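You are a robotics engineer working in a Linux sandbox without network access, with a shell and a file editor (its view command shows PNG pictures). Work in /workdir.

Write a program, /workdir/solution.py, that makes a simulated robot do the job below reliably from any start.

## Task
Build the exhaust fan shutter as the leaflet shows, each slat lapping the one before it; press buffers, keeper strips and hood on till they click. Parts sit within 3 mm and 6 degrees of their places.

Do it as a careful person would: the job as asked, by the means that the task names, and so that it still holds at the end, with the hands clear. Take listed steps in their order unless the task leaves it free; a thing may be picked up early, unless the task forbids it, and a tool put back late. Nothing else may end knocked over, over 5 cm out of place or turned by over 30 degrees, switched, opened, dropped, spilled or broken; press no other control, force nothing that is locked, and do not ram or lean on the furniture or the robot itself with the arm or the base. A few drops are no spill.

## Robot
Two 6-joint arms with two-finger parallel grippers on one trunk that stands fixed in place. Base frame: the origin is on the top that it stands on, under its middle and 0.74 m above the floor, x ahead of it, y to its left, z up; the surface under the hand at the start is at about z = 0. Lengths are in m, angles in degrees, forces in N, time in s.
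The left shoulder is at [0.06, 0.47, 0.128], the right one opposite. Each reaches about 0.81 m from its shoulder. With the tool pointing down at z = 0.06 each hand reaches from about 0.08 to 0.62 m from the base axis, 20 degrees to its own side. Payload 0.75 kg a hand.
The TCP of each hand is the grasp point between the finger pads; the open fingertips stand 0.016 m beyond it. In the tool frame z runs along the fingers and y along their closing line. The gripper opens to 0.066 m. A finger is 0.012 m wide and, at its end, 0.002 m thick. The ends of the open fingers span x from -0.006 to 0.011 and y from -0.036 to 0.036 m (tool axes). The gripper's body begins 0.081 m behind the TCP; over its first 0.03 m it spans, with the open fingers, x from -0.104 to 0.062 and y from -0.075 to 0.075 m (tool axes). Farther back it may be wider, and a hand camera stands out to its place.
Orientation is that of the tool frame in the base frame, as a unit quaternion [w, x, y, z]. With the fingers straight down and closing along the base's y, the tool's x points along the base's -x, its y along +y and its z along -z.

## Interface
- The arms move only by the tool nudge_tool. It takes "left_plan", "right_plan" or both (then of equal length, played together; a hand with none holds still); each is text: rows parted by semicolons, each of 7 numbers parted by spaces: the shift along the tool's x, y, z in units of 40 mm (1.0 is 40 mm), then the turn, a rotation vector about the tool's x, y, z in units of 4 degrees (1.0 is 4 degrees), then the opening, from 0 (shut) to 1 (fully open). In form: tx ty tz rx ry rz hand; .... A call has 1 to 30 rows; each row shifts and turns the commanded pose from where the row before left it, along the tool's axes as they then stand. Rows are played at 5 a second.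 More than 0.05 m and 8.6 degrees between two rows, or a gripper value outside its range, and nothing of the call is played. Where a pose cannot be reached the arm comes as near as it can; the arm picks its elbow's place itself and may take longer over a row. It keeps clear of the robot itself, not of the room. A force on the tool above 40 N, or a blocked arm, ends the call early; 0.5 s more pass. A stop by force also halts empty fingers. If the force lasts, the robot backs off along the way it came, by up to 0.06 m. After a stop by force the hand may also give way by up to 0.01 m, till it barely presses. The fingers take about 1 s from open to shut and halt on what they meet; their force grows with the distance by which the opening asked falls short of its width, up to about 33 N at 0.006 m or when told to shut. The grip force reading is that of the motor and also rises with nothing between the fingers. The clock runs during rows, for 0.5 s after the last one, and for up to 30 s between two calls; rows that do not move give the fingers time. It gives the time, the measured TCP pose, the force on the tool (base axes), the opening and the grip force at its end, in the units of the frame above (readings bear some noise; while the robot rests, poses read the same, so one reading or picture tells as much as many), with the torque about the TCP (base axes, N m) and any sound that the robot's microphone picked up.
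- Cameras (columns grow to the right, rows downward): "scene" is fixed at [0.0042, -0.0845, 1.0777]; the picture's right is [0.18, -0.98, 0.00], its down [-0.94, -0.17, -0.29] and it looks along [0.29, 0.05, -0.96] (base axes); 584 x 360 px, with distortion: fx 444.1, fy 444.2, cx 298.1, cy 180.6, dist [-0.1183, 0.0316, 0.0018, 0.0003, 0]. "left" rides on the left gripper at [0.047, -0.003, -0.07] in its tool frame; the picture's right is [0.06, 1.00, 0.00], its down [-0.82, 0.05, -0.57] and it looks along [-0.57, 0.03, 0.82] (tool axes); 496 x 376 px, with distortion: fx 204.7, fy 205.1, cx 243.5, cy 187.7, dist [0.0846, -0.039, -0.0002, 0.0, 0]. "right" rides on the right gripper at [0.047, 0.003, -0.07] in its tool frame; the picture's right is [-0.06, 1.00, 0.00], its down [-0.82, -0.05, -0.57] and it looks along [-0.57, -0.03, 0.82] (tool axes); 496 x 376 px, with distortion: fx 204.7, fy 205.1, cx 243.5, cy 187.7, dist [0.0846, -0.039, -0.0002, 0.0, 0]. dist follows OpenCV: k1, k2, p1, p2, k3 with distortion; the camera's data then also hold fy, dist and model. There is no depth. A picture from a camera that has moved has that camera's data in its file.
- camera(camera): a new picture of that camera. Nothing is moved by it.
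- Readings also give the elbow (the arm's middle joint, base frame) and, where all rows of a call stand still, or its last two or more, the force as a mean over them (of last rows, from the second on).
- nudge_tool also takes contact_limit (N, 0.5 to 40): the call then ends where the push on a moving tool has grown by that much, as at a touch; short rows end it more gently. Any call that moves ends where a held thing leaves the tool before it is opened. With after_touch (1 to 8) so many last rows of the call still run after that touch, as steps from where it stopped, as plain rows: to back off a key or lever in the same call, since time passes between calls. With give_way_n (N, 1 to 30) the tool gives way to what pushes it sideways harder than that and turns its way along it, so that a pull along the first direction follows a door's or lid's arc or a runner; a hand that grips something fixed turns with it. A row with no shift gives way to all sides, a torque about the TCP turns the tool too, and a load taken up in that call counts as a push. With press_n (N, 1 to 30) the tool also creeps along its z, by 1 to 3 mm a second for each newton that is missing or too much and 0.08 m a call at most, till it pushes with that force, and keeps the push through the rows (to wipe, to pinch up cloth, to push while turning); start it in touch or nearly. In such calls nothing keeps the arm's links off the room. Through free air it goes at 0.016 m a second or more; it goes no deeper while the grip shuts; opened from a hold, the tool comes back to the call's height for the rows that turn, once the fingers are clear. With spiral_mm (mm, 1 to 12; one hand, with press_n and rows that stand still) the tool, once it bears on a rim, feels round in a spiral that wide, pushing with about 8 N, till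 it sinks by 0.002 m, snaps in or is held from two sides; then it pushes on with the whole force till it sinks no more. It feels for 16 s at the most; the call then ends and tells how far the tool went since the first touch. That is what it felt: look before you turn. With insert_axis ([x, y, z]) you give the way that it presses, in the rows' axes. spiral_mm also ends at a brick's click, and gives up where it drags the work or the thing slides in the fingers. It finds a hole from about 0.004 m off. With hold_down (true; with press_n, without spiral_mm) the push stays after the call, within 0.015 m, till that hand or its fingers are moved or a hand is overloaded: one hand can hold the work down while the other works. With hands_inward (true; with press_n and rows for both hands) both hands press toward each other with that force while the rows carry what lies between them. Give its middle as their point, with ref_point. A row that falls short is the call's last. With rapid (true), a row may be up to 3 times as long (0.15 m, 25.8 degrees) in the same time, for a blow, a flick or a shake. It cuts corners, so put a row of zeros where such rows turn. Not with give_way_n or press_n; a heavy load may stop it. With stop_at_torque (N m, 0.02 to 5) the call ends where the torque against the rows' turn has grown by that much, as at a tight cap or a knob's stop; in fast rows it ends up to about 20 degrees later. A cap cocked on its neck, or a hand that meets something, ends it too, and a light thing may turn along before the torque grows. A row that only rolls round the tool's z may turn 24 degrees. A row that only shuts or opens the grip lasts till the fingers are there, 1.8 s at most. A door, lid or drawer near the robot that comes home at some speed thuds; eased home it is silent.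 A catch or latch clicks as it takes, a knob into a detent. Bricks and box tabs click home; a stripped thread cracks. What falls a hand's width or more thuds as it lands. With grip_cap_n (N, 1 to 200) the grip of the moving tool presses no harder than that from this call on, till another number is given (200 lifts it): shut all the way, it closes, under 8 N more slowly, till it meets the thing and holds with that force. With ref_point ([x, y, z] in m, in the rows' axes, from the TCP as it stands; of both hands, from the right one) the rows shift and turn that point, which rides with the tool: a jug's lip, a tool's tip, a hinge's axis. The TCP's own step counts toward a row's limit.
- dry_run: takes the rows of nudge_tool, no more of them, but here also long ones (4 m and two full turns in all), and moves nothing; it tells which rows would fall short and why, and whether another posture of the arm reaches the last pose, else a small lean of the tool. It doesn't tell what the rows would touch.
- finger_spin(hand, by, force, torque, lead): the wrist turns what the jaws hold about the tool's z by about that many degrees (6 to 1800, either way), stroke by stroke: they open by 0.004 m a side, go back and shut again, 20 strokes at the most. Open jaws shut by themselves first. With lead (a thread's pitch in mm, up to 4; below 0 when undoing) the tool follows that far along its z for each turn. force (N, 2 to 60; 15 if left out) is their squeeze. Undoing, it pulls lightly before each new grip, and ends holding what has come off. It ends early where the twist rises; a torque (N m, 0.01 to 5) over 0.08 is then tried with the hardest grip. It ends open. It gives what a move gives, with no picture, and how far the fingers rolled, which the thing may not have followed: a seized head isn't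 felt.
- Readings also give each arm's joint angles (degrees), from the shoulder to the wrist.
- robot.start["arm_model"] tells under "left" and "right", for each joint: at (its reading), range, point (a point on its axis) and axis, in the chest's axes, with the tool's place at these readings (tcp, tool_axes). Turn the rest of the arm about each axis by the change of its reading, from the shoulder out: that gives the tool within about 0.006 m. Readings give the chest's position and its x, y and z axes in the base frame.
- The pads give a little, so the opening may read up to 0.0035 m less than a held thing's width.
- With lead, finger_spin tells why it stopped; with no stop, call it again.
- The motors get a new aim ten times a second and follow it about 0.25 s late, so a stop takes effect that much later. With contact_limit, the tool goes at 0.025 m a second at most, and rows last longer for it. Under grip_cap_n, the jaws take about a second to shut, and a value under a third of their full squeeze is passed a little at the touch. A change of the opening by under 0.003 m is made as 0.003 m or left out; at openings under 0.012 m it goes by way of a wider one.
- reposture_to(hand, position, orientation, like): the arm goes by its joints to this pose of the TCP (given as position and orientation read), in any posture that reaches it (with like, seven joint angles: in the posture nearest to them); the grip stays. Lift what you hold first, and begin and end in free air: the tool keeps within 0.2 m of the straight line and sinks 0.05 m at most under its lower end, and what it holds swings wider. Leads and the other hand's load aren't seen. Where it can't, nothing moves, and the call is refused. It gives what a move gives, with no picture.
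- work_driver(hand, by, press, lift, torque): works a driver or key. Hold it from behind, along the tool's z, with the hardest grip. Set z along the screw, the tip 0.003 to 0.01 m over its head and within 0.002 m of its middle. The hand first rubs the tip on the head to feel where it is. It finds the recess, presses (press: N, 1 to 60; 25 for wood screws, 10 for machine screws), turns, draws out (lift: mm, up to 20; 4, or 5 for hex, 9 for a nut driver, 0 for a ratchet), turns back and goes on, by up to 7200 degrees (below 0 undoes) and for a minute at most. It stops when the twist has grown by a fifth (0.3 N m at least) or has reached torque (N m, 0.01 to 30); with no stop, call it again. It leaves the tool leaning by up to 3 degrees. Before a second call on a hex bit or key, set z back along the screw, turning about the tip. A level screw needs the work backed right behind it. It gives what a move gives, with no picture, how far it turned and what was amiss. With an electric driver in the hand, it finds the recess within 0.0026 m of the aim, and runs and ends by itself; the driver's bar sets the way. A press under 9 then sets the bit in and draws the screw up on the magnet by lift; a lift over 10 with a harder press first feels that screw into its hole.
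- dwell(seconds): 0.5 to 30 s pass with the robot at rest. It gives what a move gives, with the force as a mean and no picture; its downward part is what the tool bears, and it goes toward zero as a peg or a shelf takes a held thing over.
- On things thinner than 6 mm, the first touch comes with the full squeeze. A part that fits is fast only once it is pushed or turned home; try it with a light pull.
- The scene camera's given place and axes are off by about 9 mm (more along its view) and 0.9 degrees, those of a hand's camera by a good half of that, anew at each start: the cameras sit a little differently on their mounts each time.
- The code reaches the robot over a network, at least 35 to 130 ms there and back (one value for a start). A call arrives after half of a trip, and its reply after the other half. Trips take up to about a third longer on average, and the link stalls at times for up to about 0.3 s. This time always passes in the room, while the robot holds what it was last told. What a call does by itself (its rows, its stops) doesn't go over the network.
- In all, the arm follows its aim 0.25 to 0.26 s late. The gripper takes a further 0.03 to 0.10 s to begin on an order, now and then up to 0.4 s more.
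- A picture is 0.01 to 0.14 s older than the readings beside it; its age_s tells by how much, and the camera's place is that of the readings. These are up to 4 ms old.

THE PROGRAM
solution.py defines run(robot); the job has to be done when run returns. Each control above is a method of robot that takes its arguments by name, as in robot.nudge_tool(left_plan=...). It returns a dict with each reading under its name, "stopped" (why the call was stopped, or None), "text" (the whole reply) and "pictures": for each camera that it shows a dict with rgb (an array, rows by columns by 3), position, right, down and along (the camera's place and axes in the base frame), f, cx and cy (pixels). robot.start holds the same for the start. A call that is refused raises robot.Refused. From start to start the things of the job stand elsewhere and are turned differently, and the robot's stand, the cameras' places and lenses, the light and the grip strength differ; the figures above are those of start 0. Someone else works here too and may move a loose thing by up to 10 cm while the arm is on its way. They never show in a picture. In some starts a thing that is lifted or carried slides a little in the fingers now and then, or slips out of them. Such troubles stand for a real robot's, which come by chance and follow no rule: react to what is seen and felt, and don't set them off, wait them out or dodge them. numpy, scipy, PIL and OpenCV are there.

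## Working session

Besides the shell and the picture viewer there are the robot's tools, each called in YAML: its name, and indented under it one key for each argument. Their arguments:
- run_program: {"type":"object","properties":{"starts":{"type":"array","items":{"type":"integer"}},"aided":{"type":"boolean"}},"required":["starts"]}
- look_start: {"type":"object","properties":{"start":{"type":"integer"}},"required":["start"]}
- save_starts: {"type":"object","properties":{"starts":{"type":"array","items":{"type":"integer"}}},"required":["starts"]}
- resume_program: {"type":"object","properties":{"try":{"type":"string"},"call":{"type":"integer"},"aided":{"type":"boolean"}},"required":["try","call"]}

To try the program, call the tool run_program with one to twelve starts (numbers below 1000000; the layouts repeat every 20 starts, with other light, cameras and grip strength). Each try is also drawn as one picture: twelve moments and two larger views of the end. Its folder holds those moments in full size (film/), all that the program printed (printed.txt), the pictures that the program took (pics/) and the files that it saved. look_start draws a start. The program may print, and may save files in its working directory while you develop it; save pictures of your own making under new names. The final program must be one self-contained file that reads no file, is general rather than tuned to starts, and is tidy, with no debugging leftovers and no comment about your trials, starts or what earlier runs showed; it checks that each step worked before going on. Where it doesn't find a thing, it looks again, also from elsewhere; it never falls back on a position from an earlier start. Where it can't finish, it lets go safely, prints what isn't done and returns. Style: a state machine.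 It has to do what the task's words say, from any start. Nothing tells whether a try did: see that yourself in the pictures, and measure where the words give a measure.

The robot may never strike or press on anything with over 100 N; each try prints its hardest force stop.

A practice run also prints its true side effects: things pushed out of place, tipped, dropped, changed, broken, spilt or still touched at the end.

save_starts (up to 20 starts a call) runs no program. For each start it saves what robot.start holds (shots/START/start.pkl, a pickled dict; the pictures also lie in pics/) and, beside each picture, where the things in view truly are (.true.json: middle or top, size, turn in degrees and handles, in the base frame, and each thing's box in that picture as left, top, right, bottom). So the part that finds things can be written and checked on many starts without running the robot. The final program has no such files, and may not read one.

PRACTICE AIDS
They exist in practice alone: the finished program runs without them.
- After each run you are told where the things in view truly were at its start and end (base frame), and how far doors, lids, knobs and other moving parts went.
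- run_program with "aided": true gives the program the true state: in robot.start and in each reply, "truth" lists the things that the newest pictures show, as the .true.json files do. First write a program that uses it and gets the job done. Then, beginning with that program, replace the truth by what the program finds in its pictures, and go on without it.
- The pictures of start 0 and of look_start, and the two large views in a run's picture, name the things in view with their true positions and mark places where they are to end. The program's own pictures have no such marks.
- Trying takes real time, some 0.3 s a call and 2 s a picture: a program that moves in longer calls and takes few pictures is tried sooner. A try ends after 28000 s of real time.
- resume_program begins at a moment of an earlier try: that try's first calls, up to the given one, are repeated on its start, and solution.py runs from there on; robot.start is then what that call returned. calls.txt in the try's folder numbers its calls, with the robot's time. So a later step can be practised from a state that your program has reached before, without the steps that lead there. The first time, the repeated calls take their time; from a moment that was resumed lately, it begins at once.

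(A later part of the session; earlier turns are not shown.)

```bash
cd /workdir; sed -n 1,700p solution.py
```

```text
"""Builds the exhaust fan shutter: screen, two buffers, five slats, two keeper strips and the hood, in the leaflet's order.

The hand cameras find the parts by fitting their shapes to the pictures; the same fits tell how far each arm is off its
readings. The frame is first brought to where both hands reach it. The class Job is the state machine.
"""
import itertools
from types import SimpleNamespace

import cv2
import numpy as np
from scipy.linalg import block_diag, eigh
from scipy.ndimage import distance_transform_edt, label
from scipy.spatial.transform import Rotation


# ============================== Poses

MM = 0.001
X, Y, Z = np.eye(3)


def unit(v):
    return v / np.linalg.norm(v, axis=-1, keepdims=True)


def rot(vector):
    return Rotation.from_rotvec(vector).as_matrix()


def turn(axis, degrees):
    return rot(np.radians(degrees) * np.asarray(axis, float))


def rotvec(R):
    return Rotation.from_matrix(R).as_rotvec()


def pose(R=None, p=(0, 0, 0)):
    T = np.eye(4)
    if R is not None:
        T[:3, :3] = R
    T[:3, 3] = p
    return T


def inv(T):
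    return pose(T[:3, :3].T, -T[:3, :3].T @ T[:3, 3])


def apply(T, points):
    return np.asarray(points) @ T[:3, :3].T + T[:3, 3]


def nudged(T, d):
    """T shifted by d[:3] and turned by d[3:] about its own origin, both in the outer axes."""
    return pose(rot(d[3:]) @ T[:3, :3], T[:3, 3] + d[:3])


def gap(A, B):
    """The six numbers d for which nudged(B, d) is A."""
    return np.r_[A[:3, 3] - B[:3, 3], rotvec(A[:3, :3] @ B[:3, :3].T)]


def skew(v):
    return np.array([[0, -v[2], v[1]], [v[2], 0, -v[0]], [-v[1], v[0], 0]])


def raised(T, height):
    return pose(p=(0, 0, height)) @ T


def angle(a, b):
    """The angle between two directions, in degrees."""
    return np.degrees(np.arccos(np.clip(unit(a) @ unit(b), -1, 1)))


def heading(T):
    """The direction of a pose's x axis seen from above, in degrees."""
    return np.degrees(np.arctan2(T[1, 0], T[0, 0]))


def tilt(T):
    return angle(T[:3, 2], Z)


def wrap(degrees):
    return (degrees + 180) % 360 - 180


# ============================== Kinematics

JOINTS = [0, 1, 3, 4, 5, 6]
DOWN = np.diag([-1.0, 1.0, -1.0])


class Chain:
    """An arm's joints as the robot describes them. Angles are in radians."""

    def __init__(self, model, chest):
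        self.zero = np.radians(model["at"])[JOINTS]
        self.range = np.radians(model["range"])[JOINTS]
        self.points = np.array(model["point"])[JOINTS] + chest
        self.axes = unit(np.array(model["axis"])[JOINTS])
        self.cross = np.array([skew(a) for a in self.axes])
        self.tool = pose(Rotation.from_matrix(np.array(model["tool_axes"]).T).as_matrix(), np.array(model["tcp"]) + chest)

    def links(self, q):
        """The tool's pose, and a point and the direction of each joint's axis."""
        R, p, points, axes = np.eye(3), np.zeros(3), [], []
        for turned, point, axis, K in zip(q - self.zero, self.points, self.axes, self.cross):
            points.append(R @ point + p)
            axes.append(R @ axis)
            R = R @ (np.eye(3) + np.sin(turned) * K + (1 - np.cos(turned)) * K @ K)
            p = points[-1] - R @ point
        return pose(R, p) @ self.tool, np.array(points), np.array(axes)

    def forward(self, q):
        return self.links(q)[0]

    def jacobian(self, q):
        T, points, axes = self.links(q)
        return np.c_[np.cross(axes, T[:3, 3] - points), axes].T

    def inverse(self, T, q):
        """The joint angles near q that bring the tool to T, or None."""
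        weight = np.array([1, 1, 1, 0.2, 0.2, 0.2])
        for _ in range(25):
            now, points, axes = self.links(q)
            miss = gap(T, now) * weight
            if np.abs(miss).max() < 1e-6:
                return q
            J = np.c_[np.cross(axes, now[:3, 3] - points), axes].T * weight[:, None]
            step = np.linalg.solve(J.T @ J + 1e-6 * np.eye(6), J.T @ miss)
            q = q + step * min(1, 0.5 / np.abs(step).max())
        return None

    def weight_torque(self, q):
        """The torque of the arm's own weight about each joint."""
        T, p, axes = self.links(q)
        masses = [(1, (p[1] + p[2]) / 2, 0.8), (2, (p[2] + p[3]) / 2, 0.35), (3, (p[3] + p[4]) / 2, 0.35),
                  (5, T[:3, 3] - 0.11 * T[:3, 2], 0.7)]
        return sum((np.arange(6) <= link) * (axes * np.cross(at - p, -9.81 * kg * Z)).sum(1) for link, at, kg in masses)


# ============================== Solid shapes


def prism(axis, low, high, profile, tint):
    """A convex profile, given in the two axes that follow `axis`, drawn out along it. Lengths are in mm."""
    profile = np.array(profile, float)
    n = len(profile)
    corners = np.zeros((2 * n, 3))
    corners[:, [(axis + 1) % 3, (axis + 2) % 3]] = np.tile(profile, (2, 1))
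    corners[:, axis] = np.repeat(sorted((low, high)), n)
    corners *= MM
    along, i = np.eye(3)[axis], np.arange(n)
    normals = unit(np.cross(corners[(i + 1) % n] - corners[i], along))
    normals *= np.sign(((corners[i] - corners.mean(0)) * normals).sum(1))[:, None]
    normals = np.vstack([normals, -along, along])
    edges = np.vstack([np.c_[i, (i + 1) % n, i, [n] * n], np.c_[n + i, n + (i + 1) % n, i, [n + 1] * n],
                       np.c_[i, n + i, i, (i - 1) % n]])
    return SimpleNamespace(corners=corners, normals=normals, levels=(corners @ normals.T).max(0), edges=edges, tint=tint)


def box(x0, x1, y0, y1, z0, z1, tint):
    return prism(2, z0, z1, [(x0, y0), (x1, y0), (x1, y1), (x0, y1)], tint)


def rod(axis, low, high, a, b, radius, tint, sides=12):
    around = np.arange(sides) * 2 * np.pi / sides
    radius *= (1 + 1 / np.cos(np.pi / sides)) / 2
    return prism(axis, low, high, np.c_[a + radius * np.cos(around), b + radius * np.sin(around)], tint)


def moved(solid, T):
    corners, normals = apply(T, solid.corners), solid.normals @ T[:3, :3].T
    return SimpleNamespace(corners=corners, normals=normals, levels=(corners @ normals.T).max(0), edges=solid.edges, tint=solid.tint)


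class Shape:
    """A thing's form as a union of convex solids, with what is needed to foretell its edges in a picture."""

    def __init__(self, solids, spacing=4.0):
        self.spacing = spacing
        faces = max(len(s.levels) for s in solids)
        self.tint = solids[0].tint
        self.tints = np.array([s.tint for s in solids] + [""])
        self.normals = np.array([np.resize(s.normals, (faces, 3)) for s in solids])
        self.levels = np.array([np.resize(s.levels, faces) for s in solids])
        self.corners = np.vstack([s.corners for s in solids])
        self.low = np.array([s.corners.min(0) for s in solids])
        self.high = np.array([s.corners.max(0) for s in solids])
        self.heads, self.tails = (np.vstack([s.corners[s.edges[:, k]] for s in solids]) for k in (0, 1))
        self.faces = [np.vstack([s.normals[s.edges[:, k]] for s in solids]) for k in (2, 3)]
        self.owner = np.concatenate([[i] * len(s.edges) for i, s in enumerate(solids)])

    def clearance(self, points):
        """Roughly how far outside the shape each point lies; below zero inside it."""
        near = np.all((self.low < points.max(0) + 0.01) & (self.high > points.min(0) - 0.01), 1)
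        if not near.any():
            return np.full(len(points), 0.01)
        return (self.normals[near] @ points.T - self.levels[near, :, None]).max(1).min(0)

    def cast(self, eye, rays, shrink=0.0):
        """For each ray: how far along it the shape is met, which solid is met, and the normal there."""
        with np.errstate(all="ignore"):
            a, b = (self.low + min(shrink, 0) - eye) / rays[:, None], (self.high - min(shrink, 0) - eye) / rays[:, None]
            ray, solid = np.nonzero(np.minimum(a, b).max(2) <= np.maximum(a, b).min(2))
            slope = np.einsum("nkj,nj->nk", self.normals[solid], rays[ray])
            reach = (self.levels - shrink - self.normals @ eye)[solid] / slope
        enter = np.where(slope < 0, reach, -np.inf)
        face, enter, leave = enter.argmax(1), enter.max(1), np.where(slope >= 0, reach, np.inf).min(1)
        hits = np.nonzero((enter < leave) & (enter > 0))[0]
        hits = hits[np.argsort(-enter[hits])]
        depth, met, normal = np.full(len(rays), 9.0), np.full(len(rays), -1), np.zeros((len(rays), 3))
        depth[ray[hits]], met[ray[hits]] = enter[hits], solid[hits]
        normal[ray[hits]] = self.normals[solid[hits], face[hits]]
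        return depth, met, normal

    def edges(self, eye, spacing):
        """Points on the edges that show from `eye`, about `spacing` radians apart.

        Returns the points, the way across each edge (one radian long, outward at a rim), and whether it is a rim:
        a place where the shape's own tint ends."""
        front = [((eye - self.heads) * n).sum(1) > 0 for n in self.faces]
        sharp = (self.faces[0] * self.faces[1]).sum(1) < 0.8
        edge = np.nonzero((front[0] != front[1]) | (front[0] & front[1] & sharp))[0]
        span, sight = self.tails - self.heads, (self.tails + self.heads) / 2 - eye
        length = (np.linalg.norm(np.cross(span, sight), axis=1) / (sight * sight).sum(1))[edge]
        count = np.floor(length / spacing + edge * 0.618 % 1).astype(int)
        edge = np.repeat(edge, count)
        share = (np.arange(len(edge)) - np.repeat(np.cumsum(count) - count, count) + 0.5) / np.repeat(count, count)
        points = self.heads[edge] + span[edge] * share[:, None]
        rays = points - eye
        across = unit(np.cross(rays, span[edge])) * np.linalg.norm(rays, axis=1)[:, None]
        sides = [rays - 0.003 * across, rays + 0.003 * across]
        (depth0, met0, normal0), (depth1, met1, normal1) = (self.cast(eye, s) for s in sides)
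        step = np.abs(((sides[0] * depth0[:, None] - sides[1] * depth1[:, None]) * normal0).sum(1)) > 1.2 * MM
        tint0, tint1 = self.tints[met0], self.tints[met1]
        shows = (self.cast(eye, rays, 0.05 * MM)[0] > 0.998) & ((met0 == self.owner[edge]) | (met1 == self.owner[edge]))
        shows &= ((normal0 * normal1).sum(1) < 0.8) | step | (tint0 != tint1)
        rim = (tint0 == self.tint) != (tint1 == self.tint)
        across[tint0 != self.tint] *= -1
        return points[shows], across[shows], rim[shows]


# ============================== Pictures

MAT_COLOUR = np.array([105.0, 120.0, 98.0])


def ramp(x, zero, one):
    return np.clip((x - zero) / (one - zero), 0, 1)


def colour_gain(rgb):
    """The factors that bring a camera's colours to those in which the tints below are given."""
    pixels = cv2.blur(rgb, (3, 3))[::3, ::3].reshape(-1, 3) + 1.0
    red, blue = np.log(pixels[:, 0] / pixels[:, 1]), np.log(pixels[:, 2] / pixels[:, 1])
    mat = (red < -0.05) & (red > -0.28) & (blue < -0.05) & (blue > -0.35) & (pixels[:, 1] > 60)
    return MAT_COLOUR / np.median(pixels[mat], 0) if mat.sum() > 300 else np.ones(3)


def leverage(jac):
    """Weights, 1 on average, that let a few short edges count as much as many long ones."""
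    weight = np.ones(len(jac))
    for _ in range(2):
        share = ((jac @ np.linalg.inv((jac.T * weight) @ jac / len(jac) + 0.5 * np.eye(6))) * jac).sum(1) + 1e-6
        weight = np.clip(weight * share / (weight * share).mean(), 0.2, 8)
    return weight / weight.mean()


def worth(fit):
    """How well a fit explains its picture: about 0.9 where it is the right one."""
    return 0 if fit is None else (2 * fit.match + fit.weakest + fit.colour - 0.01 * fit.strain ** 2) / 4


class View:
    """One picture of a hand's camera. Points and poses here are in the camera's own axes."""

    def __init__(self, picture, gain):
        self.rgb = picture["rgb"]
        self.focal = np.array([picture["f"], picture["fy"]])
        self.centre = np.array([picture["cx"], picture["cy"]]) - 0.5
        self.dist = np.array(picture["dist"], float)
        self.image = cv2.GaussianBlur((self.rgb * gain).astype(np.float32), (0, 0), 0.6)
        self.free = np.zeros(self.rgb.shape[:2], np.uint8)
        self.free[3:-3, 3:-3] = 1
        self.maps, self.known, self.stance, self.changes = {}, {}, None, None

    @property
    def camera(self):
        """The camera's pose in the base frame, as well as it is known by now."""
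        return self.stance.body.camera(self.stance.q)

    def project(self, points):
        x, y = (points[..., k] / np.maximum(points[..., 2], 1e-4) for k in (0, 1))
        r2 = np.minimum(x * x + y * y, 2.8)
        k1, k2, p1, p2, k3 = self.dist
        gain = 1 + r2 * (k1 + r2 * (k2 + r2 * k3)) + 2 * p1 * np.clip(y, -2, 2) + 2 * p2 * np.clip(x, -2, 2)
        pixels = np.stack([x * gain + p2 * r2, y * gain + p1 * r2], -1) * self.focal + self.centre
        return np.where(points[..., 2:] > 0.005, np.clip(pixels, -5000, 5000), -5000)

    def rays(self, pixels):
        K = np.array([[self.focal[0], 0, self.centre[0]], [0, self.focal[1], self.centre[1]], [0, 0, 1]])
        flat = cv2.undistortPointsIter(np.array(pixels, float).reshape(-1, 1, 2), K, self.dist, None, None, (3, 30, 1e-9))
        return np.c_[flat[:, 0], np.ones(len(flat))]

    def hide(self, outline):
        points = np.linspace(outline, np.roll(outline, -1, 0), 4, endpoint=False, axis=1).reshape(-1, 3)
        points[:, 2] = np.maximum(points[:, 2], 6 * MM)
        cv2.fillPoly(self.free, [np.round(self.project(points)).astype(np.int32)], 0)

    def fill(self, image, points, value):
        if len(points) and points[:, 2].min() > 0.01:
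            cv2.fillConvexPoly(image, cv2.convexHull(np.round(self.project(points)).astype(np.int32)), value)

    @staticmethod
    def read(image, pixels, method=cv2.INTER_LINEAR):
        if pixels.size == 0:
            return np.zeros(pixels.shape[:-1] + image.shape[2:])
        grid = pixels.astype(np.float32).reshape(len(pixels), -1, 2)
        return cv2.remap(image, grid, None, method).reshape(pixels.shape[:-1] + image.shape[2:])

    def shows(self, pixels):
        return self.read(self.free, pixels, cv2.INTER_NEAREST) > 0

    def tint(self, name):
        """How well each pixel fits a tint, from 0 to 1."""
        if name not in self.maps:
            r, g, b = np.moveaxis(self.image, 2, 0)
            red, blue = np.log((r + 8) / (g + 8)), np.log((b + 8) / (g + 8))
            if name == "pale":
                found = ramp(red, -0.07, -0.02) * ramp(red, 0.19, 0.13) * ramp(g, 50, 75) * ramp(blue, -0.42, -0.32)
            elif name == "dark":
                found = ramp(red, 0.2, 0.13) * ramp(g, 170, 130) * ramp(blue, -0.22, -0.15)
                found = ramp(red, -0.10, -0.05) * np.maximum(found, ramp(g, 45, 32) * ramp(red, 0.7, 0.55))
            elif name == "black":
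                found = ramp(g, 75, 50)
            elif name == "green":
                found = ramp(red, -0.24, -0.36)
            elif name == "mat":
                found = ramp(red, -0.03, -0.07) * ramp(red, -0.32, -0.26) * ramp(g, 30, 45)
            elif name == "cloth":
                found = ramp(red, 0.42, 0.5)
< truncated lines 346-421 >
...ow each edge moves across itself (px) as T is nudged; also its pixels and its normals there."""
        at = apply(T, points)
        pixels = self.project(at)
        along = unit(self.project(at + 1e-4 * unit(np.cross(at, across @ T[:3, :3].T))) - pixels)
        normals = along[:, ::-1] * (1, -1)
        normals *= np.sign(((self.project(at + across @ T[:3, :3].T) - pixels) * normals).sum(1))[:, None]
        slope = np.stack([((self.project(at + 1e-5 * axis) - pixels) * normals).sum(1) / 1e-5 for axis in (X, Y, Z)], 1)
        return np.c_[slope, np.cross(at - T[:3, 3], slope)], pixels, normals

    def steps(self, pixels, normals, rim, tint, reach):
        """Where along each normal the colour makes a step, and how likely each step is the edge sought."""
        offsets = np.arange(-reach - 1, reach + 1.01, 0.5)
        line = pixels[:, None] + normals[:, None] * offsets[:, None]
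        colours = sum(self.read(self.image, line + k * normals[:, None, ::-1] * (1, -1), cv2.INTER_CUBIC) for k in (-1, 0, 1)) / 3
        slope = np.linalg.norm(colours[:, 2:] - colours[:, :-2], axis=2)
        before, here, after = slope[:, :-2], slope[:, 1:-1], slope[:, 2:]
        peak = (here > before) & (here >= after) & self.shows(line[:, 2:-2])
        where = offsets[2:-2] + peak * 0.25 * (before - after) / np.minimum(before - 2 * here + after, -1e-6)
        weight = peak * ramp(here / (colours[:, 2:-2].mean(2) + 40), 0.025, 0.11)
        inside = self.read(self.tint(tint), line[:, 2:-2] - 1.8 * normals[:, None])
        return where, weight * np.where(rim[:, None], 0.15 + 0.85 * inside, 1)

    def refine(self, shape, T0, spread, blockers, shift):
        """Pulls the shape's edges, from T0 nudged by `shift`, onto the picture's."""
        T, prior = nudged(T0, shift), np.linalg.inv(spread + 1e-12 * np.eye(6))
        scale = np.repeat([3 * MM, np.radians(3)], 3)
        for widths in ((2.5, 2.0, 1.5, 1.2), (1.2, 1.0, 0.8, 0.8)):
            points, across, rim = self.edges(shape, T, blockers, shape.spacing)
            if len(points) < 8:
                return None
            jac, pixels, normals = self.jacobian(T, points, across)
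            where, weight = self.steps(pixels, normals, rim, shape.tint, 2 * widths[0] + 1)
            worth = leverage(jac * scale) * np.where(rim, 1, 0.6)
            step, pull = np.zeros(6), prior @ gap(T0, T)
            for width in widths:
                like = weight * np.exp(-0.5 * ((where - (jac @ step)[:, None]) / width) ** 2)
                total = like.sum(1)
                found, trust = (like * where).sum(1) / (total + 1e-9), total / (total + 0.15)
                weighted = jac.T * trust * worth / max(1, len(jac) / 50) / (0.6 * width) ** 2
                step = np.linalg.solve(weighted @ jac + prior, weighted @ found + pull)
            alone = step + np.linalg.solve(weighted @ jac + 0.02 * prior, weighted @ (found - jac @ step))
            T, measured = nudged(T, step), nudged(T, alone)
        miss, worth = gap(T, T0), worth / worth.sum()
        close = np.minimum(1.15 * trust, 1) * np.exp(-0.5 * ((found - jac @ step) / 1.2) ** 2)
        inside = self.read(self.tint(shape.tint), pixels + normals * (jac @ step - 1.5)[:, None])
        slack = 0.3 * np.diag(scale ** -2)
        weakest = eigh((jac.T * worth * close) @ jac + slack, (jac.T * worth) @ jac + slack, eigvals_only=True)[0]
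        return SimpleNamespace(T=T, measured=measured, information=weighted @ jac, count=len(jac), match=worth @ close,
                               weakest=weakest, colour=((worth * rim) @ inside + 0.007) / (worth @ rim + 0.01),
                               strain=np.sqrt(miss @ prior @ miss))

    def fit(self, shape, T, spread, blockers=(), enough=0.0):
        """The pose near T, within the covariance `spread`, at which the shape best explains the picture; or None.

        While the best fit is not worth `enough`, it starts again from a little way to each side."""
        shifts = [np.zeros(6)]
        if np.sqrt(np.trace(spread[:3, :3]) + 0.08 ** 2 * np.trace(spread[3:, 3:])) / T[2, 3] * self.focal[0] > 2:
            shifts += self.search(shape, T, spread, blockers, np.random.default_rng(0))
        best = max((self.refine(shape, T, spread, blockers, shift) for shift in shifts), key=worth)
        for reach in (2 * MM, 4 * MM):
            if best and worth(best) < enough:
                shifts = [gap(best.T, T) + side * reach * spread[k] / spread[k, k] for k in (0, 1) for side in (-1, 1)]
                best = max([best] + [self.refine(shape, T, spread, blockers, shift) for shift in shifts], key=worth)
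        return best


# ============================== The arms' errors

FULL_OPENING = 0.066
TIP = 0.016
USUAL_LOAD = np.array([0, 4.5, 3, 0, 0, 0])
# Spread of an arm's unknown errors: joint offsets, give under its weight, place of its base, place of its camera.
ERROR_SPREAD = np.r_[np.radians([1.0, 1.5, 1.5, 3.0, 3.0, 3.0]), np.radians([0.3, 0.3, 1.0, 1.0]),
                     [3 * MM] * 3, np.radians([0.3] * 2), [1.2 * MM] * 3, np.radians([0.5] * 3)]


class Fingers:
    """The outline of the two open fingers in the tool's axes, in the manner of a Shape."""

    tint, spacing = "black", 4.0
    OUTLINE = np.array([(15.1, 14.4, -14), (8.8, 2.3, 16), (-0.95, 0, 16), (-17.65, 4.6, -30)]) * MM

    @classmethod
    def edges(cls, eye, spacing):
        share = np.linspace(0.07, 0.95, 16)[:, None]
        points, across = [], []
        for side in (-1, 1):
            outline = (cls.OUTLINE + Y * FULL_OPENING / 2) * (1, side, 1)
            for head, tail in (outline[:2], outline[2:]):
                points.append(head + (tail - head) * share)
                rays = points[-1] - eye
                across.append(side * unit(np.cross(rays, tail - head)) * np.linalg.norm(rays, axis=1)[:, None])
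        return np.vstack(points), np.vstack(across), np.ones(4 * len(share), bool)

    @classmethod
    def covers(cls, opening):
        """Closed outlines round all that the fingers and their knuckles hide from the camera."""
        finger = [(11, 2, 17.5), (9, -1, 17.5), (-2, -1, 17.5), (-10.3, 1, -6), (-18.7, 3, -30), (-27, 3, -54), (0, 0.5, -82),
                  (22, 27, -44), (16.4, 14.6, -14)]
        knuckle = [(32, 8, -51), (32.3, 19.5, -52), (30.5, 24.5, -54), (26, 27, -57), (22, 27.5, -60), (19, 29, -70),
                   (10, 34, -79), (10, 2, -79)]
        hump = [(23.8, 8, -41), (23.8, 32, -41), (22, 29, -58), (20, 8, -58)]
        return [(np.array(outline) * MM + Y * opening / 2) * (1, side, 1) for outline in (finger, knuckle, hump) for side in (-1, 1)]


class Body:
    """Where an arm's fingers and camera truly are, given its readings."""

    def __init__(self, start, side):
        self.side = side
        self.chain = Chain(start["arm_model"][side], start["chest position"])
        self.gain = colour_gain(start["pictures"][side]["rgb"])
        self.told_mount = inv(self.read_pose(start)) @ self.told_camera(start["pictures"][side])
        self.mount = self.told_mount
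        self.errors = np.zeros(len(ERROR_SPREAD))

    def read_pose(self, reply):
        w, x, y, z = reply[self.side + "_orientation"]
        return pose(Rotation.from_quat([x, y, z, w]).as_matrix(), reply[self.side + "_position"])

    @staticmethod
    def told_camera(picture):
        axes = np.c_[picture["right"], picture["down"], picture["along"]]
        return pose(Rotation.from_matrix(axes).as_matrix(), picture["position"])

    def joints(self, reply):
        """The joint angles of a reply, refined by the finer reading of the tool's pose."""
        q = np.radians(reply[self.side + "_joint angles"])[JOINTS]
        weight = np.repeat([1 / (0.1 * MM), 1 / np.radians(0.04)], 3)
        J, miss = self.chain.jacobian(q) * weight[:, None], gap(self.read_pose(reply), self.chain.forward(q)) * weight
        return q + np.linalg.solve(J.T @ J + np.eye(6) / np.radians(0.1) ** 2, J.T @ miss)

    def find_fingers(self, picture):
        """Learns from the open fingers in a picture how the camera sits on the hand. They are sought with their shading levelled."""
        view, level = View(picture, self.gain), View(picture, self.gain)
        level.image = np.maximum(level.image, 50)
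        told, doubt = inv(self.told_mount), np.diag(np.r_[5 * MM, 5 * MM, 8 * MM, np.radians([0.3] * 3)] ** 2)
        rough = max((level.fit(Fingers, told, lax * doubt) for lax in (1, 2)), key=worth)
        found = rough and view.refine(Fingers, told, doubt, (), gap(rough.T, told))
        if found:
            self.mount = inv(found.T)

    def offsets(self, q, errors):
        return errors[:6] + np.r_[0, errors[6:10], 0] * (self.chain.weight_torque(q) - USUAL_LOAD)

    def ends(self, errors):
        base = nudged(pose(p=self.chain.points[1]), np.r_[errors[10:15], 0]) @ pose(p=-self.chain.points[1])
        return base, nudged(np.eye(4), errors[15:])

    def tool(self, q, errors=None):
        errors = self.errors if errors is None else errors
        base, hand = self.ends(errors)
        return base @ self.chain.forward(q + self.offsets(q, errors)) @ hand

    def camera(self, q, errors=None):
        return self.tool(q, errors) @ self.mount

    def view(self, picture, reply):
        """A picture as a View, with the stance of the arm that took it."""
        view = View(picture, self.gain)
        for outline in Fingers.covers(reply[self.side + "_gripper_width"]):
            view.hide(apply(inv(self.mount), outline))
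        q = self.joints(reply)
        camera = self.camera(q)
        slopes = np.array([gap(self.camera(q, self.errors + d), camera) for d in 1e-5 * np.eye(len(self.errors))]).T / 1e-5
        view.stance = SimpleNamespace(body=self, q=q, slopes=slopes)
        return view


# ============================== Joint estimation

# What one picture's reckoned camera pose may be off by, however well the arm's errors are known.
VIEW_NOISE = np.diag(np.repeat([0.4 * MM, np.radians(0.12)], 3) ** 2)
SHAPE_NOISE = np.diag(np.repeat([0.3 * MM, np.radians(0.2)], 3) ** 2)


def spread(shift, height, tilt, yaw):
    """The covariance of a pose, from its uncertainties in mm and degrees."""
    return np.diag(np.r_[np.array([shift, shift, height]) * MM, np.radians([tilt, tilt, yaw])] ** 2)


def both(R):
    return np.kron(np.eye(2), R)


class Place:
    """Where a thing stands for as long as nothing moves it."""

    def __init__(self, T, doubt):
        self.T, self.guess, self.doubt, self.cov, self.slot = T, T, doubt, doubt, None


class World:
    """Estimates the arms' errors and the places of things together, from all that the cameras have seen."""

    def __init__(self, bodies):
        self.bodies, self.places, self.sightings = bodies, [], []
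        self.cov = np.diag(np.tile(ERROR_SPREAD, len(bodies)) ** 2)

    def columns(self, stance):
        return len(ERROR_SPREAD) * self.bodies.index(stance.body) + np.arange(len(ERROR_SPREAD))

    def model(self, stance, place):
        """A place's pose in the camera's axes, its slopes by the arm's errors and by the place, and its noise."""
        camera = stance.body.camera(stance.q)
        into = both(camera[:3, :3].T)
        lever = np.eye(6)
        lever[:3, 3:] = -skew(place.T[:3, 3] - camera[:3, 3])
        return inv(camera) @ place.T, np.c_[-into @ lever @ stance.slopes, into], into @ lever @ VIEW_NOISE @ lever.T @ into.T

    def expect(self, view, place):
        """A place's pose in the camera's axes, and the covariance of that."""
        T, slopes, noise = self.model(view.stance, place)
        columns = self.columns(view.stance)
        if place.slot is None:
            cov = block_diag(self.cov[np.ix_(columns, columns)], place.doubt)
        else:
            columns = np.r_[columns, place.slot]
            cov = self.cov[np.ix_(columns, columns)]
        return T, slopes @ cov @ slopes.T + noise

    def add(self, view, place, fit):
        if place.slot is None:
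            place.slot = len(self.bodies) * len(ERROR_SPREAD) + 6 * len(self.places) + np.arange(6)
            self.places.append(place)
        self.sightings.append((view.stance, place, fit))
        self.solve()

    def solve(self):
        count = len(self.bodies) * len(ERROR_SPREAD)
        for turn_number in range(5):
            normal = block_diag(np.diag(np.tile(ERROR_SPREAD, len(self.bodies)) ** -2), *(np.linalg.inv(p.doubt) for p in self.places))
            pull = normal @ np.concatenate([-b.errors for b in self.bodies] + [gap(p.guess, p.T) for p in self.places])
            for stance, place, fit in self.sightings:
                T, slopes, noise = self.model(stance, place)
                miss = gap(fit.measured, T)
                weight = np.linalg.solve(fit.information @ (noise + SHAPE_NOISE) + np.eye(6), fit.information)
                if turn_number or fit is not self.sightings[-1][2]:
                    weight = weight / (1 + miss @ weight @ miss / 25)
                columns = np.r_[self.columns(stance), place.slot]
                normal[np.ix_(columns, columns)] += slopes.T @ weight @ slopes
                pull[columns] += slopes.T @ weight @ miss
            self.cov = np.linalg.inv(normal)
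            step = self.cov @ pull
            for body, part in zip(self.bodies, np.split(step[:count], len(self.bodies))):
                body.errors = body.errors + part
            for place in self.places:
                place.T, place.cov = nudged(place.T, step[place.slot]), self.cov[np.ix_(place.slot, place.slot)]
            if turn_number and np.abs(step).max() < 1e-3:
                break


# ============================== The parts

# The parts, in mm. Each has x along its length and z up; the frame has y from the sill to the head.
POCKETS = -46.3 + 28.1 * np.arange(5)
WALL_TOP = 34
BOARD_TOP = 9 * MM


def frame_solids():
    solids = [box(-70.1, 70.1, -96, -70.2, 1.5, 19, "pale"), box(-70.1, 70.1, 74.1, 96, 1.5, WALL_TOP, "pale")]
    for s in (-1, 1):
        solids += [box(82.2 * s, 90.1 * s, -96, 96, 1.5, WALL_TOP, "pale"), box(90.1 * s, 106 * s, -96, 96, 1.5, 3.9, "pale"),
                   box(70.1 * s, 82.2 * s, -96, 96, 1.5, 25.7, "pale"), box(63.4 * s, 70.1 * s, -70.2, 74.1, 1.5, 3.6, "pale")]
        starts = [[(y + 4.9, WALL_TOP), (y + 3, 29.7), (y + 3, 25.7)] for y in np.r_[-99, POCKETS]]
        ends = [[(y - 3, 25.7), (y - 3, 29.7), (y - 4.9, WALL_TOP)] for y in POCKETS] + [[(96, 25.7), (96, WALL_TOP)]]
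        solids += [prism(0, 70.1 * s, 82.2 * s, a + b, "pale") for a, b in zip(starts, ends)]
        solids += [rod(2, WALL_TOP, 43.2, x * s, y, 2.65, "pale") for x, y in ((81, -80.1), (81, 80.1), (45, 86.1))]
        solids += [rod(2, 19, 26.3, 40 * s, -79.3, 2.3, "pale")] + [rod(2, 3.9, 4, 98.1 * s, y, 2.8, "black") for y in (-80, 80)]
    return solids


def rectangle(y0, y1, z0, z1):
    return [(0, y, z) for y in (y0, y1) for z in (z0, z1)]


def placed(x, y, z, R=None):
    return pose(R, np.array([x, y, z]) * MM)
```

```bash
cd /workdir; sed -n 700,1130p solution.py
```

```text
def handle(section, offsets, clear, R=np.eye(3), bite=1.5):
    """Where a part can be gripped: its cross-section, how far from its middle, how far the fingertips stay off its foot,
    and how far past its widest place they go at the least."""
    return SimpleNamespace(section=np.array(section) @ R.T * MM, axis=R[:, 0], offsets=np.array(offsets) * MM, clear=clear * MM,
                           bite=bite * MM)


class Kind:
    """A kind of part.

    rests: the ways in which it can lie, each with how unusual that is; props: those in which it leans on something; wobble: by how many degrees it may lie off a rest
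    (roll, pitch); twins: turns that change nothing about it; ends: its points that have to meet the frame; entry: the
    height over its seat at which they first can; play: how far off they may then be; pegs: the places on its top that are
    pressed; pins: its black points."""

    def __init__(self, name, solids, spacing, handles, rests, wobble, twins, ends, entry=0, play=0.9, pegs=(), pins=(), props=()):
        self.name, self.solids, self.shape, self.handles = name, solids, Shape(solids, spacing), handles
        self.rests, self.wobble, self.twins, self.entry = rests, wobble, [pose(R) for R in twins], entry * MM
        self.play, self.props = play, props
        self.ends, self.pegs, self.pins = (np.reshape(points, (-1, 3)) * MM for points in (ends, pegs, pins))
        low, high = self.shape.corners.min(0), self.shape.corners.max(0)
        self.middle, self.size = (low + high) / 2, high - low
        self.corners = np.array(list(itertools.product(*zip(low, high))))

    def outline(self, margin):
        return self.corners + margin * np.sign(self.corners - self.middle)


def rolls(*angles, odd=0):
    return [(turn(Z, yaw) @ turn(X, roll), odd) for roll in angles for yaw in (0, 180)]


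SAME = [np.eye(3)]
HALF_TURN = [np.eye(3), turn(Z, 180)]
FRAME = Kind(
    "frame", frame_solids(), 4.0,
    handles=[handle(rectangle(74.1, 96, 0, WALL_TOP), [0, 20, -20], 11)]
    + [handle(rectangle(70.1, 90.1, 0, WALL_TOP), [0], 11, turn(Z, yaw)) for yaw in (-90, 90)],
    rests=[(turn(Z, yaw), 0) for yaw in (0, 90, 180, 270)] + [(turn(X, 1.5), 0)], wobble=(2, 2), twins=SAME, ends=[(0, 90, 0), (0, -90, 0)],
    props=[(turn(axis, 5) @ turn(Z, yaw), 0) for axis in (X, -X, Y, -Y) for yaw in (0, 90, 180, 270)])
SCREEN = Kind(
    "insect screen",
    [box(61 * s, 68.6 * s, -70.7, 70.7, 0, 4, "green") for s in (-1, 1)] + [box(-61, 61, 63 * s, 70.7 * s, 0, 4, "green") for s in (-1, 1)]
    + [box(-61, 61, -5.85, 5.85, 3.5, 16, "green"), box(-61, 61, -63, 63, 3, 3.5, "mesh")], 4.0,
    handles=[handle(rectangle(-6, 6, 4, 16), [18], 2.5)],
    rests=[(turn(Z, yaw), 0) for yaw in (0, 90)], wobble=(4, 4), twins=HALF_TURN, ends=[(68, 70, 0), (-68, -70, 0)], entry=30, play=1.4)
BUFFER_BODY = rod(2, 0.12, 11.88, 0, 0, 5.88, "red", 16)
BUFFER = Kind(
    "buffer", [BUFFER_BODY], 1.5,
    handles=[handle(BUFFER_BODY.corners / MM @ R, offsets, clear, R)
             for R, offsets, clear in [(turn(Z, yaw), [0], 3.3) for yaw in range(0, 180, 20)] + [(turn(Y, 90), [0, 2.5, -2.5], 1.8)]],
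    rests=[(np.eye(3), 0)] + [(turn(Z, yaw) @ turn(Y, 90), 0.02) for yaw in range(0, 180, 45)], wobble=(0.5, 0.5),
    twins=[turn(Z, yaw) for yaw in range(0, 360, 30)], ends=[(0, 0, 0)], entry=7.5, pegs=[(0, 0, 12)])
SLAT = Kind(
    "slat", [box(-68.7, 68.7, -18.4, 16.4, -3.1, -1.3, "pale"), box(-68.7, 68.7, -18.4, -16.9, -1.3, 7, "pale"),
             rod(0, -68.7, 68.7, 15.4, -4.3, 2.95, "grey")] + [rod(0, 68.7 * s, 80.5 * s, 15.4, -4.3, 2.25, "black") for s in (-1, 1)], 3.0,
    handles=[handle([(0, -18.4, -3.1), (0, 15.4, -7.3), (0, 18.4, -4.3), (0, -18.4, 7)], [28, 36, 20, 58], 2.2)],
    rests=rolls(0) + rolls(165, odd=0.03), wobble=(6, 4), twins=SAME, ends=[(80, 15.4, -4.3), (-80, 15.4, -4.3)], entry=7, play=1.3,
    pins=[(75, 15.4, -4.3), (-75, 15.4, -4.3)], props=rolls(40, 80, 120, -40, -80, -120, -158))
KEEPER = Kind(
    "keeper strip", [box(-88, 88, -8.95, 8.95, 0, 12, "dark")]
    + [rod(2, z, z + 0.1, 80.2 * s, 0, 3.6, "black") for s in (-1, 1) for z in (-0.1, 12)], 3.0,
    handles=[handle(rectangle(-9, 9, 0, 12), [38, 46, 18, 10, 70], 3)],
    rests=[(np.eye(3), 0)] + rolls(90, odd=0.04), wobble=(5, 4), twins=HALF_TURN, ends=[(80, 0, 0), (-80, 0, 0)], entry=9,
    pegs=[(72, 0, 12), (-72, 0, 12)], props=rolls(30, 60))
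HOOD = Kind(
    "hood", [box(-69, 69, -9, 9, 0, 9.8, "pale"), box(-69, 69, 5.75, 8.9, 9.8, 22.9, "pale"),
             prism(0, -69, 69, [(8.9, 22.9), (1.4, 36), (-1.75, 36), (5.75, 22.9)], "pale")]
    + [rod(2, z, z + 0.1, 45 * s, 0, 3.45, "black") for s in (-1, 1) for z in (-0.1, 9.8)], 3.0,
    handles=[handle([(0, y, z) for y, z in ((-9, 0), (9, 0), (8.9, 22.9), (1.4, 36), (-1.75, 36), (-9, 9.8))], [24, 34, 14, 46, 60], 3, bite=3.5)],
    rests=rolls(0, 98, 118) + rolls(-100, odd=0.02), wobble=(8, 4), twins=SAME, ends=[(45, 0, 0), (-45, 0, 0)], entry=9,
    pegs=[(45, 0, 36), (-45, 0, 36)], props=rolls(35, 68, 155, -35, -68, -135, -170))
STRIPS = (SLAT, KEEPER, HOOD)


def slat_pose(pocket, height, roll):
    return placed(0, pocket, height, turn(X, -roll)) @ placed(0, -15.4, 4.3)


def seat(kind, T, release=None):
    """A part's place in the frame's axes, and the pose at which the fingers let go of it."""
    return SimpleNamespace(kind=kind, T=T, release=T if release is None else release)


# In the leaflet's order.
SEATS = ([seat(SCREEN, placed(0, 1.95, 3.8))] + [seat(BUFFER, placed(x, -79.3, 19)) for x in (40, -40)]
         + [seat(SLAT, slat_pose(y, 28, 4), slat_pose(y, 30.5, 6)) for y in POCKETS]
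         + [seat(KEEPER, placed(x, 0, WALL_TOP, turn(Z, 90))) for x in (81, -81)] + [seat(HOOD, placed(0, 86.1, WALL_TOP))])


# ============================== Moving a hand

# The joints stick until their command leads them by this much; the shoulder's share grows with its load.
DEAD_BAND = np.radians([0.14, 0.135, 0.42, 0.18, 0.22, 0.15])
STIFFNESS = np.array([340.0, 340, 340, 110, 110, 110])
JOINT_NOISE = np.radians([0.06, 0.1, 0.12, 0.1, 0.12, 0.12])
WAIST_LIMIT = 76.3
LEAN_TOLERANCE = np.radians(2.2)
TOUCH = 9.0
STRIDE = 0.035
FINGERTIPS = np.array([[0.004, 0, TIP]])
# The camera's pole and the arms' own feet: x, y, how near the robot lets a gripper come, and height.
POSTS = np.array([(0, 0, 0.105, 1.0), (0.06, 0.47, 0.108, 0.14), (0.06, -0.47, 0.108, 0.14)])
# Points of a gripper, in the tool's axes, and how far the robot keeps each from that arm's foot.
GUARD = np.array([(2, -35, 7, 125), (2, 35, 7, 125), (0, -40, -62, 149), (0, 40, -62, 149), (-19, 0, -159, 194)]) * MM
FOOT_TOP = 0.041
FRAME_WEIGHT = 6.5


class Trouble(Exception):
    """A step did not go as it should."""


def finger_points(opening):
    """Points on the fingers, in the tool's axes."""
    rings = [(16, (-1, 4, 9), (0, 2.3)), (11, (-2.8, 10), (0.5, 4.3)), (6, (-4.5, 11), (1, 6.3)), (-4, (-8, 13), (2, 10.4)),
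             (-14, (-12, 15), (3, 14.4)), (-35, (-20, 21), (23,))]
    return np.array([(x, side * (y + opening / 2 / MM), z) for z, xs, ys in rings for x in xs for y in ys for side in (-1, 1)]) * MM


# Points on the gripper's body and its camera, in the tool's axes.
BODY_POINTS = np.array([(x, y, z) for x in (-104, -20, 62) for y in range(-75, 76, 25) for z in (-81, -130)]
                       + [(66, y, -62) for y in (-22, 22)] + [(x, y, -52) for x in (-28, 32) for y in (-55, 55)]
                       + [(x, y, -220) for x in (-45, 45) for y in (-45, 45)]) * MM


def post_room(points):
    """How far points stay outside the room that the robot keeps round its own body."""
    level = np.linalg.norm(points[:, None, :2] - POSTS[:, :2], axis=2)
    return (np.hypot(level, np.maximum(points[:, 2:] - POSTS[:, 3], 0)) - POSTS[:, 2]).min(1)


class Hand(Body):
    """One arm: moves its fingers to true poses, in spite of the friction in its joints."""

    def __init__(self, robot, side):
        super().__init__(robot.start, side)
        self.robot, self.reply = robot, robot.start
        self.q = self.joints(self.reply)
        self.command, self.sent, self.band = self.q.copy(), self.q.copy(), DEAD_BAND.copy()
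        self.opening = FULL_OPENING
        self.clicks = 0
        self.mirror = np.array([1, np.sign(self.shoulder[1]), 1])
        self.find_fingers(self.reply["pictures"][side])
        self.blank = self.view(self.reply["pictures"][side], self.reply)

    @property
    def T(self):
        return self.tool(self.q)

    @property
    def width(self):
        return self.reply[self.side + "_gripper_width"]

    @property
    def force(self):
        return np.array(self.reply[self.side + "_wrist_force"])

    @property
    def shoulder(self):
        return self.chain.points[1]

    def call(self, control, **arguments):
        """Uses one of the robot's controls, and counts the clicks that are heard meanwhile; a pop undoes one."""
        try:
            reply = getattr(self.robot, control)(**arguments)
        except self.robot.Refused as refusal:
            raise Trouble(f"{control} was refused: {refusal}") from refusal
        heard = " ".join(line for line in reply["text"].splitlines() if "heard" in line)
        self.clicks += heard.count("snap") + heard.count("click") - heard.count("pop")
        return reply

    def look(self):
        return self.view(self.call("camera", camera=self.side)["pictures"][self.side], self.reply)

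    def joints_for(self, T, near=None):
        """The readings at which the fingers are truly at T, or None if that is not well within reach."""
        base, hand = self.ends(self.errors)
        goal = inv(base) @ T @ inv(hand)
        wrist = goal[:3, 3] - 0.2 * goal[:3, 2] - self.shoulder
        if np.linalg.norm(wrist) > 0.594 or np.linalg.norm(wrist[:2]) < 0.1:
            return None
        q = near
        if near is None:
            q, home = self.chain.zero.copy(), self.chain.points[4] - self.shoulder
            q[0] += (np.arctan2(wrist[1], wrist[0]) - np.arctan2(home[1], home[0])) * self.chain.axes[0, 2]
            now, _, axes = self.chain.links(q)
            q[5] += rotvec(goal[:3, :3] @ now[:3, :3].T) @ axes[5]
        q = self.chain.inverse(goal, q)
        if q is None:
            return None
        q = q - self.offsets(q, self.errors)
        if near is None:
            q[5] = (q[5] + np.pi) % (2 * np.pi) - np.pi
        low, high = self.chain.range.T
        allowed = np.all((q > low + 0.04) & (q < high - 0.04)) and abs(np.degrees(q[0])) < WAIST_LIMIT
        return q if allowed and (q[2] < 2 or self.foot_room(q) > 0) else None

    def foot_room(self, q):
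        """How far the gripper stays outside the room that the robot keeps round this arm's foot."""
        points = apply(self.chain.forward(q), GUARD[:, :3])
        level = np.linalg.norm((points - self.shoulder)[:, :2], axis=1)
        return (np.hypot(level, np.maximum(points[:, 2] - FOOT_TOP, 0)) - GUARD[:, 3]).min()

    def burden(self, T, P):
        """The cost of bearing the frame at P with the tool at T: far out, the shoulder is too weak for it."""
        q = self.joints_for(T)
        if q is None:
            return np.inf
        _, points, axes = self.chain.links(q)
        return 8 * ramp(abs(self.chain.weight_torque(q)[1] - axes[1] @ np.cross(P[:3, 3] - points[1], FRAME_WEIGHT * Z)), 10, 11.2)

    def strain(self, *poses):
        """How awkward some poses are for the arm: 0 if all are easy, infinite if one is out of reach."""
        worst = 0
        for T in poses:
            q = self.joints_for(T)
            if q is None or post_room(apply(T, BODY_POINTS)).min() < 0:
                return np.inf
            degrees = np.abs(np.degrees(q))
            waist = ramp(degrees[0], 68, 75) + 6 * ramp(degrees[0], 74, WAIST_LIMIT)
            elbow = ramp(degrees[2], 48, 30) if q[2] < 2 else 6 * ramp(self.foot_room(q), 0.014, 0)
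            worst = max(worst, waist + elbow + ramp(degrees[4], 35, 15) + ramp(degrees[5], 150, 173))
        return worst

    def path(self, q, T, step):
        """Joint angles along the straight way from q to T, eased at both ends."""
        end = self.joints_for(T)
        if end is None:
            raise Trouble("a pose is out of reach")
        start = self.tool(q)
        count = max(np.linalg.norm(T[:3, 3] - start[:3, 3]) / step, np.abs(end - q).max() / np.radians(9) * min(2, STRIDE / step))
        count = int(count * 1.15) + 2
        pace = np.minimum(np.minimum(np.arange(count) + 1, count - np.arange(count)), 3)
        way, near = [], q
        for share in np.cumsum(pace) / pace.sum():
            blend = q + (end - q) * share
            near = self.joints_for(pose(self.tool(blend)[:3, :3], start[:3, 3] + (T[:3, 3] - start[:3, 3]) * share), near)
            way.append(blend if near is None else near)
            near = way[-1]
        return way

    def way(self, q, poses):
        """Joint angles from q through those of some poses that are within reach."""
        way = [q]
        for T in poses:
            if self.joints_for(T) is not None and np.abs(gap(T, self.tool(way[-1]))).max() > 2 * MM:
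                way += self.path(way[-1], T, STRIDE)
        return way

    def bands(self, q):
        load = abs(self.chain.weight_torque(q)[1])
        return self.band * (1, max(load, 2), 1, 1, 1, 1)

    def play(self, commands):
        """Sends joint commands as rows."""
        rows, aim = [], self.chain.forward(self.command)
        for command in commands:
            whole = gap(self.chain.forward(command), aim)
            count = int(max(np.linalg.norm(whole[:3]) / 0.048, np.linalg.norm(whole[3:]) / np.radians(8.4))) + 1
            for _ in range(count):
                local = both(aim[:3, :3].T) @ whole / count
                rows.append(np.r_[local[:3] / 0.04, np.degrees(local[3:]) / 4, self.opening / FULL_OPENING])
                aim = nudged(aim, whole / count)
        self.command = self.sent = commands[-1]
        for first in range(0, len(rows), 30):
            plan = "; ".join(" ".join(f"{value:.6f}" for value in row) for row in rows[first:first + 30])
            self.reply = self.call("nudge_tool", **{self.side + "_plan": plan})
            self.q = self.joints(self.reply)
            if self.reply["stopped"] or "out of reach" in self.reply["text"]:
                self.command = self.q.copy()
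                raise Trouble(f"the {self.side} arm was stopped: {self.reply['stopped'] or 'out of reach'}")

    def follow(self, way, free=True):
        """Leads the joints along a way. In free air, what they then lag by corrects the model of their friction."""
        commands, command, reached, sense = [], self.command, self.q, np.zeros(6)
        before, slack = self.q, self.command - self.q
        for q in way:
            moves = np.abs(q - reached) > np.radians(0.04)
            sense = np.where(moves, np.sign(q - reached), sense)
            command, reached = np.where(moves, q + sense * self.bands(q), command), np.where(moves, q, reached)
            commands.append(command)
        self.play(commands)
        if free:
            short = (reached - self.q) * sense
            stuck = (sense != 0) & (np.abs(self.q - before) < np.radians(0.04))
            self.command = self.command - sense * np.where(stuck, short + np.radians(0.03), 0.7 * short)
            reverse = (slack * sense < -0.5 * self.bands(self.q)) & (np.abs(way[-1] - before).max() < np.radians(4))
            self.band = np.clip(self.band * (1 + 0.15 * reverse * short / self.bands(self.q)), 0.6 * DEAD_BAND, 1.5 * DEAD_BAND)

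    def move(self, T, step, free=True):
        self.follow(self.path(self.q, T, step), free)

    def back_off(self, distance):
        """Draws the fingers back along themselves, or as nearly so as the arm reaches."""
        inward = unit((self.shoulder - self.T[:3, 3]) * (1, 1, 0))
        for swerve in (0, 0.3 * X, 0.3 * Y * self.mirror, 0.5 * inward, -0.5 * inward, 1.5 * inward):
            for way in (-self.T[:3, 2], Z):
                T = pose(p=distance * unit(way + swerve)) @ self.T
                if self.strain(T) < np.inf:
                    return self.move(T, step=distance / 4)

    def settle(self, T, points, tolerance, tries=8):
        """Creeps to T until some points of the tool are within (level, upright) mm of where T puts them, or rest on something."""
        scale = np.tile(1 / (np.array(tolerance)[[0, 0, 1]] * MM), len(points))
        for _ in range(tries):
            now = self.T
            miss = (apply(T, points) - apply(now, points)).ravel() * scale
            lean = gap(T, now)[3:] / LEAN_TOLERANCE
            if max(np.abs(miss).max(), np.abs(lean).max()) < 1 or self.force[2] > TOUCH and miss[2::3].mean() < 1:
                break
            J = self.chain.jacobian(self.q)
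            J = np.vstack([np.vstack([J[:3] - skew(p) @ J[3:] for p in points @ now[:3, :3].T]) * scale[:, None], J[3:] / LEAN_TOLERANCE])
            miss, best = np.r_[miss, lean], None
            lead = (self.command - self.q) / self.bands(self.q)
            for chosen in itertools.product((0, 1), repeat=6):
                chosen = np.array(chosen, bool)
                step = np.linalg.solve((J * chosen).T @ (J * chosen) + np.eye(6) * 1e3, (J * chosen).T @ miss)
                noise = JOINT_NOISE * chosen * (1.5 - 0.5 * np.clip(lead * np.sign(step), -1, 1))
                cost = ((J @ step - miss) ** 2).sum() + 0.3 * ((J * noise) ** 2).sum()
                if np.abs(step).max() > np.radians(0.05) and (best is None or cost < best[0]):
                    best = cost, step
            if best is None:
                break
            self.follow([self.q + best[1]] * 2, free=self.force[2] < TOUCH)

    def lower(self, T, points, level, stride=3 * MM, up=Z):
        """Creeps down to T, holding some points of the tool on their lines. Returns by how much it was kept short."""
        free, stalls, lead = self.force[2], 0, 0
        short = (apply(self.T, points) - apply(T, points)).mean(0) @ up
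        for _ in range(int(short / stride) + 6):
            if short < 0.7 * MM:
                break
            self.settle(pose(p=max(0, short - stride) * up) @ T, points, (level, 0.6), 1)
            before, short = short, (apply(self.T, points) - apply(T, points)).mean(0) @ up
            stalls = stalls + 1 if before - short < 0.3 * min(before, stride) else 0
            lead = lead + self.sent - self.command if stalls else 0
            if self.force[2] - free > (TOUCH, 5, 2, -np.inf)[stalls]:
                break
        self.command = self.command + lead
        return short

    def push(self, force, rows=4):
        """Bears with a force (base axes) on what the tool touches."""
        goal = self.q + self.chain.jacobian(self.q)[:3].T @ force / STIFFNESS
        self.play([self.command + (goal - self.command) * min(1, (k + 1) / (rows - 1)) for k in range(rows)])

    def relax(self, rest=0):
        self.push(-rest * Z, 2)

    def grip(self, opening):
        self.opening = float(np.clip(opening, 0, FULL_OPENING))
        self.play([self.command] * 3)


# ============================== Finding parts

TABLE = np.array([[0.05, -0.64], [0.70, 0.64]])
UNSEEN = 0.25


class Lead:
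    """A spot at which a part may lie, and the view that shows it, if any does."""

    def __init__(self, kind, point, yaw, score=1, view=None):
        self.kind, self.point, self.yaw, self.score, self.view = kind, point, yaw, score, view

    @property
    def fresh(self):
        """Whether it is known to be something that was not there before."""
        return self.view is not None and self.view.changes is not None


def grid(low, high, cell):
    return np.stack(np.meshgrid(*(np.arange(a, b, cell) for a, b in zip(low, high)), indexing="ij"), -1)


def footprint(half):
    """Points all over a level rectangle."""
    points = np.stack(np.meshgrid(*(np.linspace(-h, h, int(h / 0.004) + 1) for h in half), [0]), -1)
    return points.reshape(-1, 3)


def tint_at(view, tint, spots, level):
    """A tint as the view shows it at some spots of a level, and which of them it shows at all."""
    points = np.concatenate([spots, np.full(spots.shape[:-1] + (1,), level)], -1)
    camera = view.camera
    pixels = view.project(apply(inv(camera), points))
    steep = np.linalg.norm(spots - camera[:2, 3], axis=-1) < 1.5 * (camera[2, 3] - level)
    return view.read(view.sought(tint), pixels), view.shows(pixels) & steep


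def templates(shape, cell):
    """For each yaw, a filter that answers to the shape's tint within its outline from above, and to none around it."""
    middle = (shape.corners.min(0) + shape.corners.max(0)) / 2
    half = int((np.linalg.norm(np.ptp(shape.corners, axis=0)[:2]) / 2 + 0.02) / cell)
    spots = grid([-half, -half], [half + 1, half + 1], 1) * cell + middle[:2]
    met = shape.cast(5 * Z, np.c_[spots.reshape(-1, 2), np.full(spots[..., 0].size, -5)])[1]
    inside = (shape.tints[met] == shape.tint).reshape(spots.shape[:2])
    away = cv2.distanceTransform((~inside).astype(np.uint8), cv2.DIST_L2, 3) * cell
    around = (away > 0.004) & (away < 0.018)
    kernel = (inside / inside.sum() - around / around.sum()).astype(np.float32)
    return [(yaw, cv2.warpAffine(kernel, cv2.getRotationMatrix2D((half, half), yaw, 1), kernel.shape))
            for yaw in (np.arange(0, 180, 6.0) if half * cell > 0.04 else [0.0])]


def leads(view, kind, shape, room, near=None, foot=0.007):
    """Spots at which a view has something of the tint and outline of a kind's shape, the likeliest first.

    What is seen against ground where `room` leaves none does not count."""
    cell, level = (2 * MM if kind is BUFFER else 3 * MM), foot + kind.size[2] / 2
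    spots = grid(*(TABLE if near is None else (near[:2] - 0.24, near[:2] + 0.24)), cell)
    tint, seen = tint_at(view, shape.tint, spots, level)
    eye = view.camera[:3, 3]
    ground = eye + (np.insert(spots.reshape(-1, 2), 2, level, 1) - eye) * eye[2] / (eye[2] - level)
    tint = (np.where(seen, tint, UNSEEN) * (room(ground) > 2 * MM).reshape(seen.shape)).astype(np.float32)
    yaws, kernels = zip(*templates(shape, cell))
    scores = np.array([cv2.GaussianBlur(cv2.filter2D(tint, -1, kernel), (0, 0), 0.8) for kernel in kernels])
    best, found = scores.max(0), []
    if near is not None:
        best[np.linalg.norm(spots - near[:2], axis=2) > 0.12] = 0
    for _ in range(14):
        at = np.unravel_index(best.argmax(), best.shape)
        lead = Lead(kind, np.r_[spots[at], level], yaws[scores[:, at[0], at[1]].argmax()], best[at], view)
        local = (spots - spots[at]) @ turn(Z, lead.yaw)[:2, :2]
        best[np.all(np.abs(local) < kind.size[:2] * (0.75, 0.5) + 0.006, 2)] = 0
        if kind in STRIPS:
            # The edge of a wide thing answers to the filter too, but has the tint on one side.
            sides = [np.all(np.abs(local - (0, side * 0.035)) < (0.06, 0.012), 2) for side in (-1, 1)]
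```

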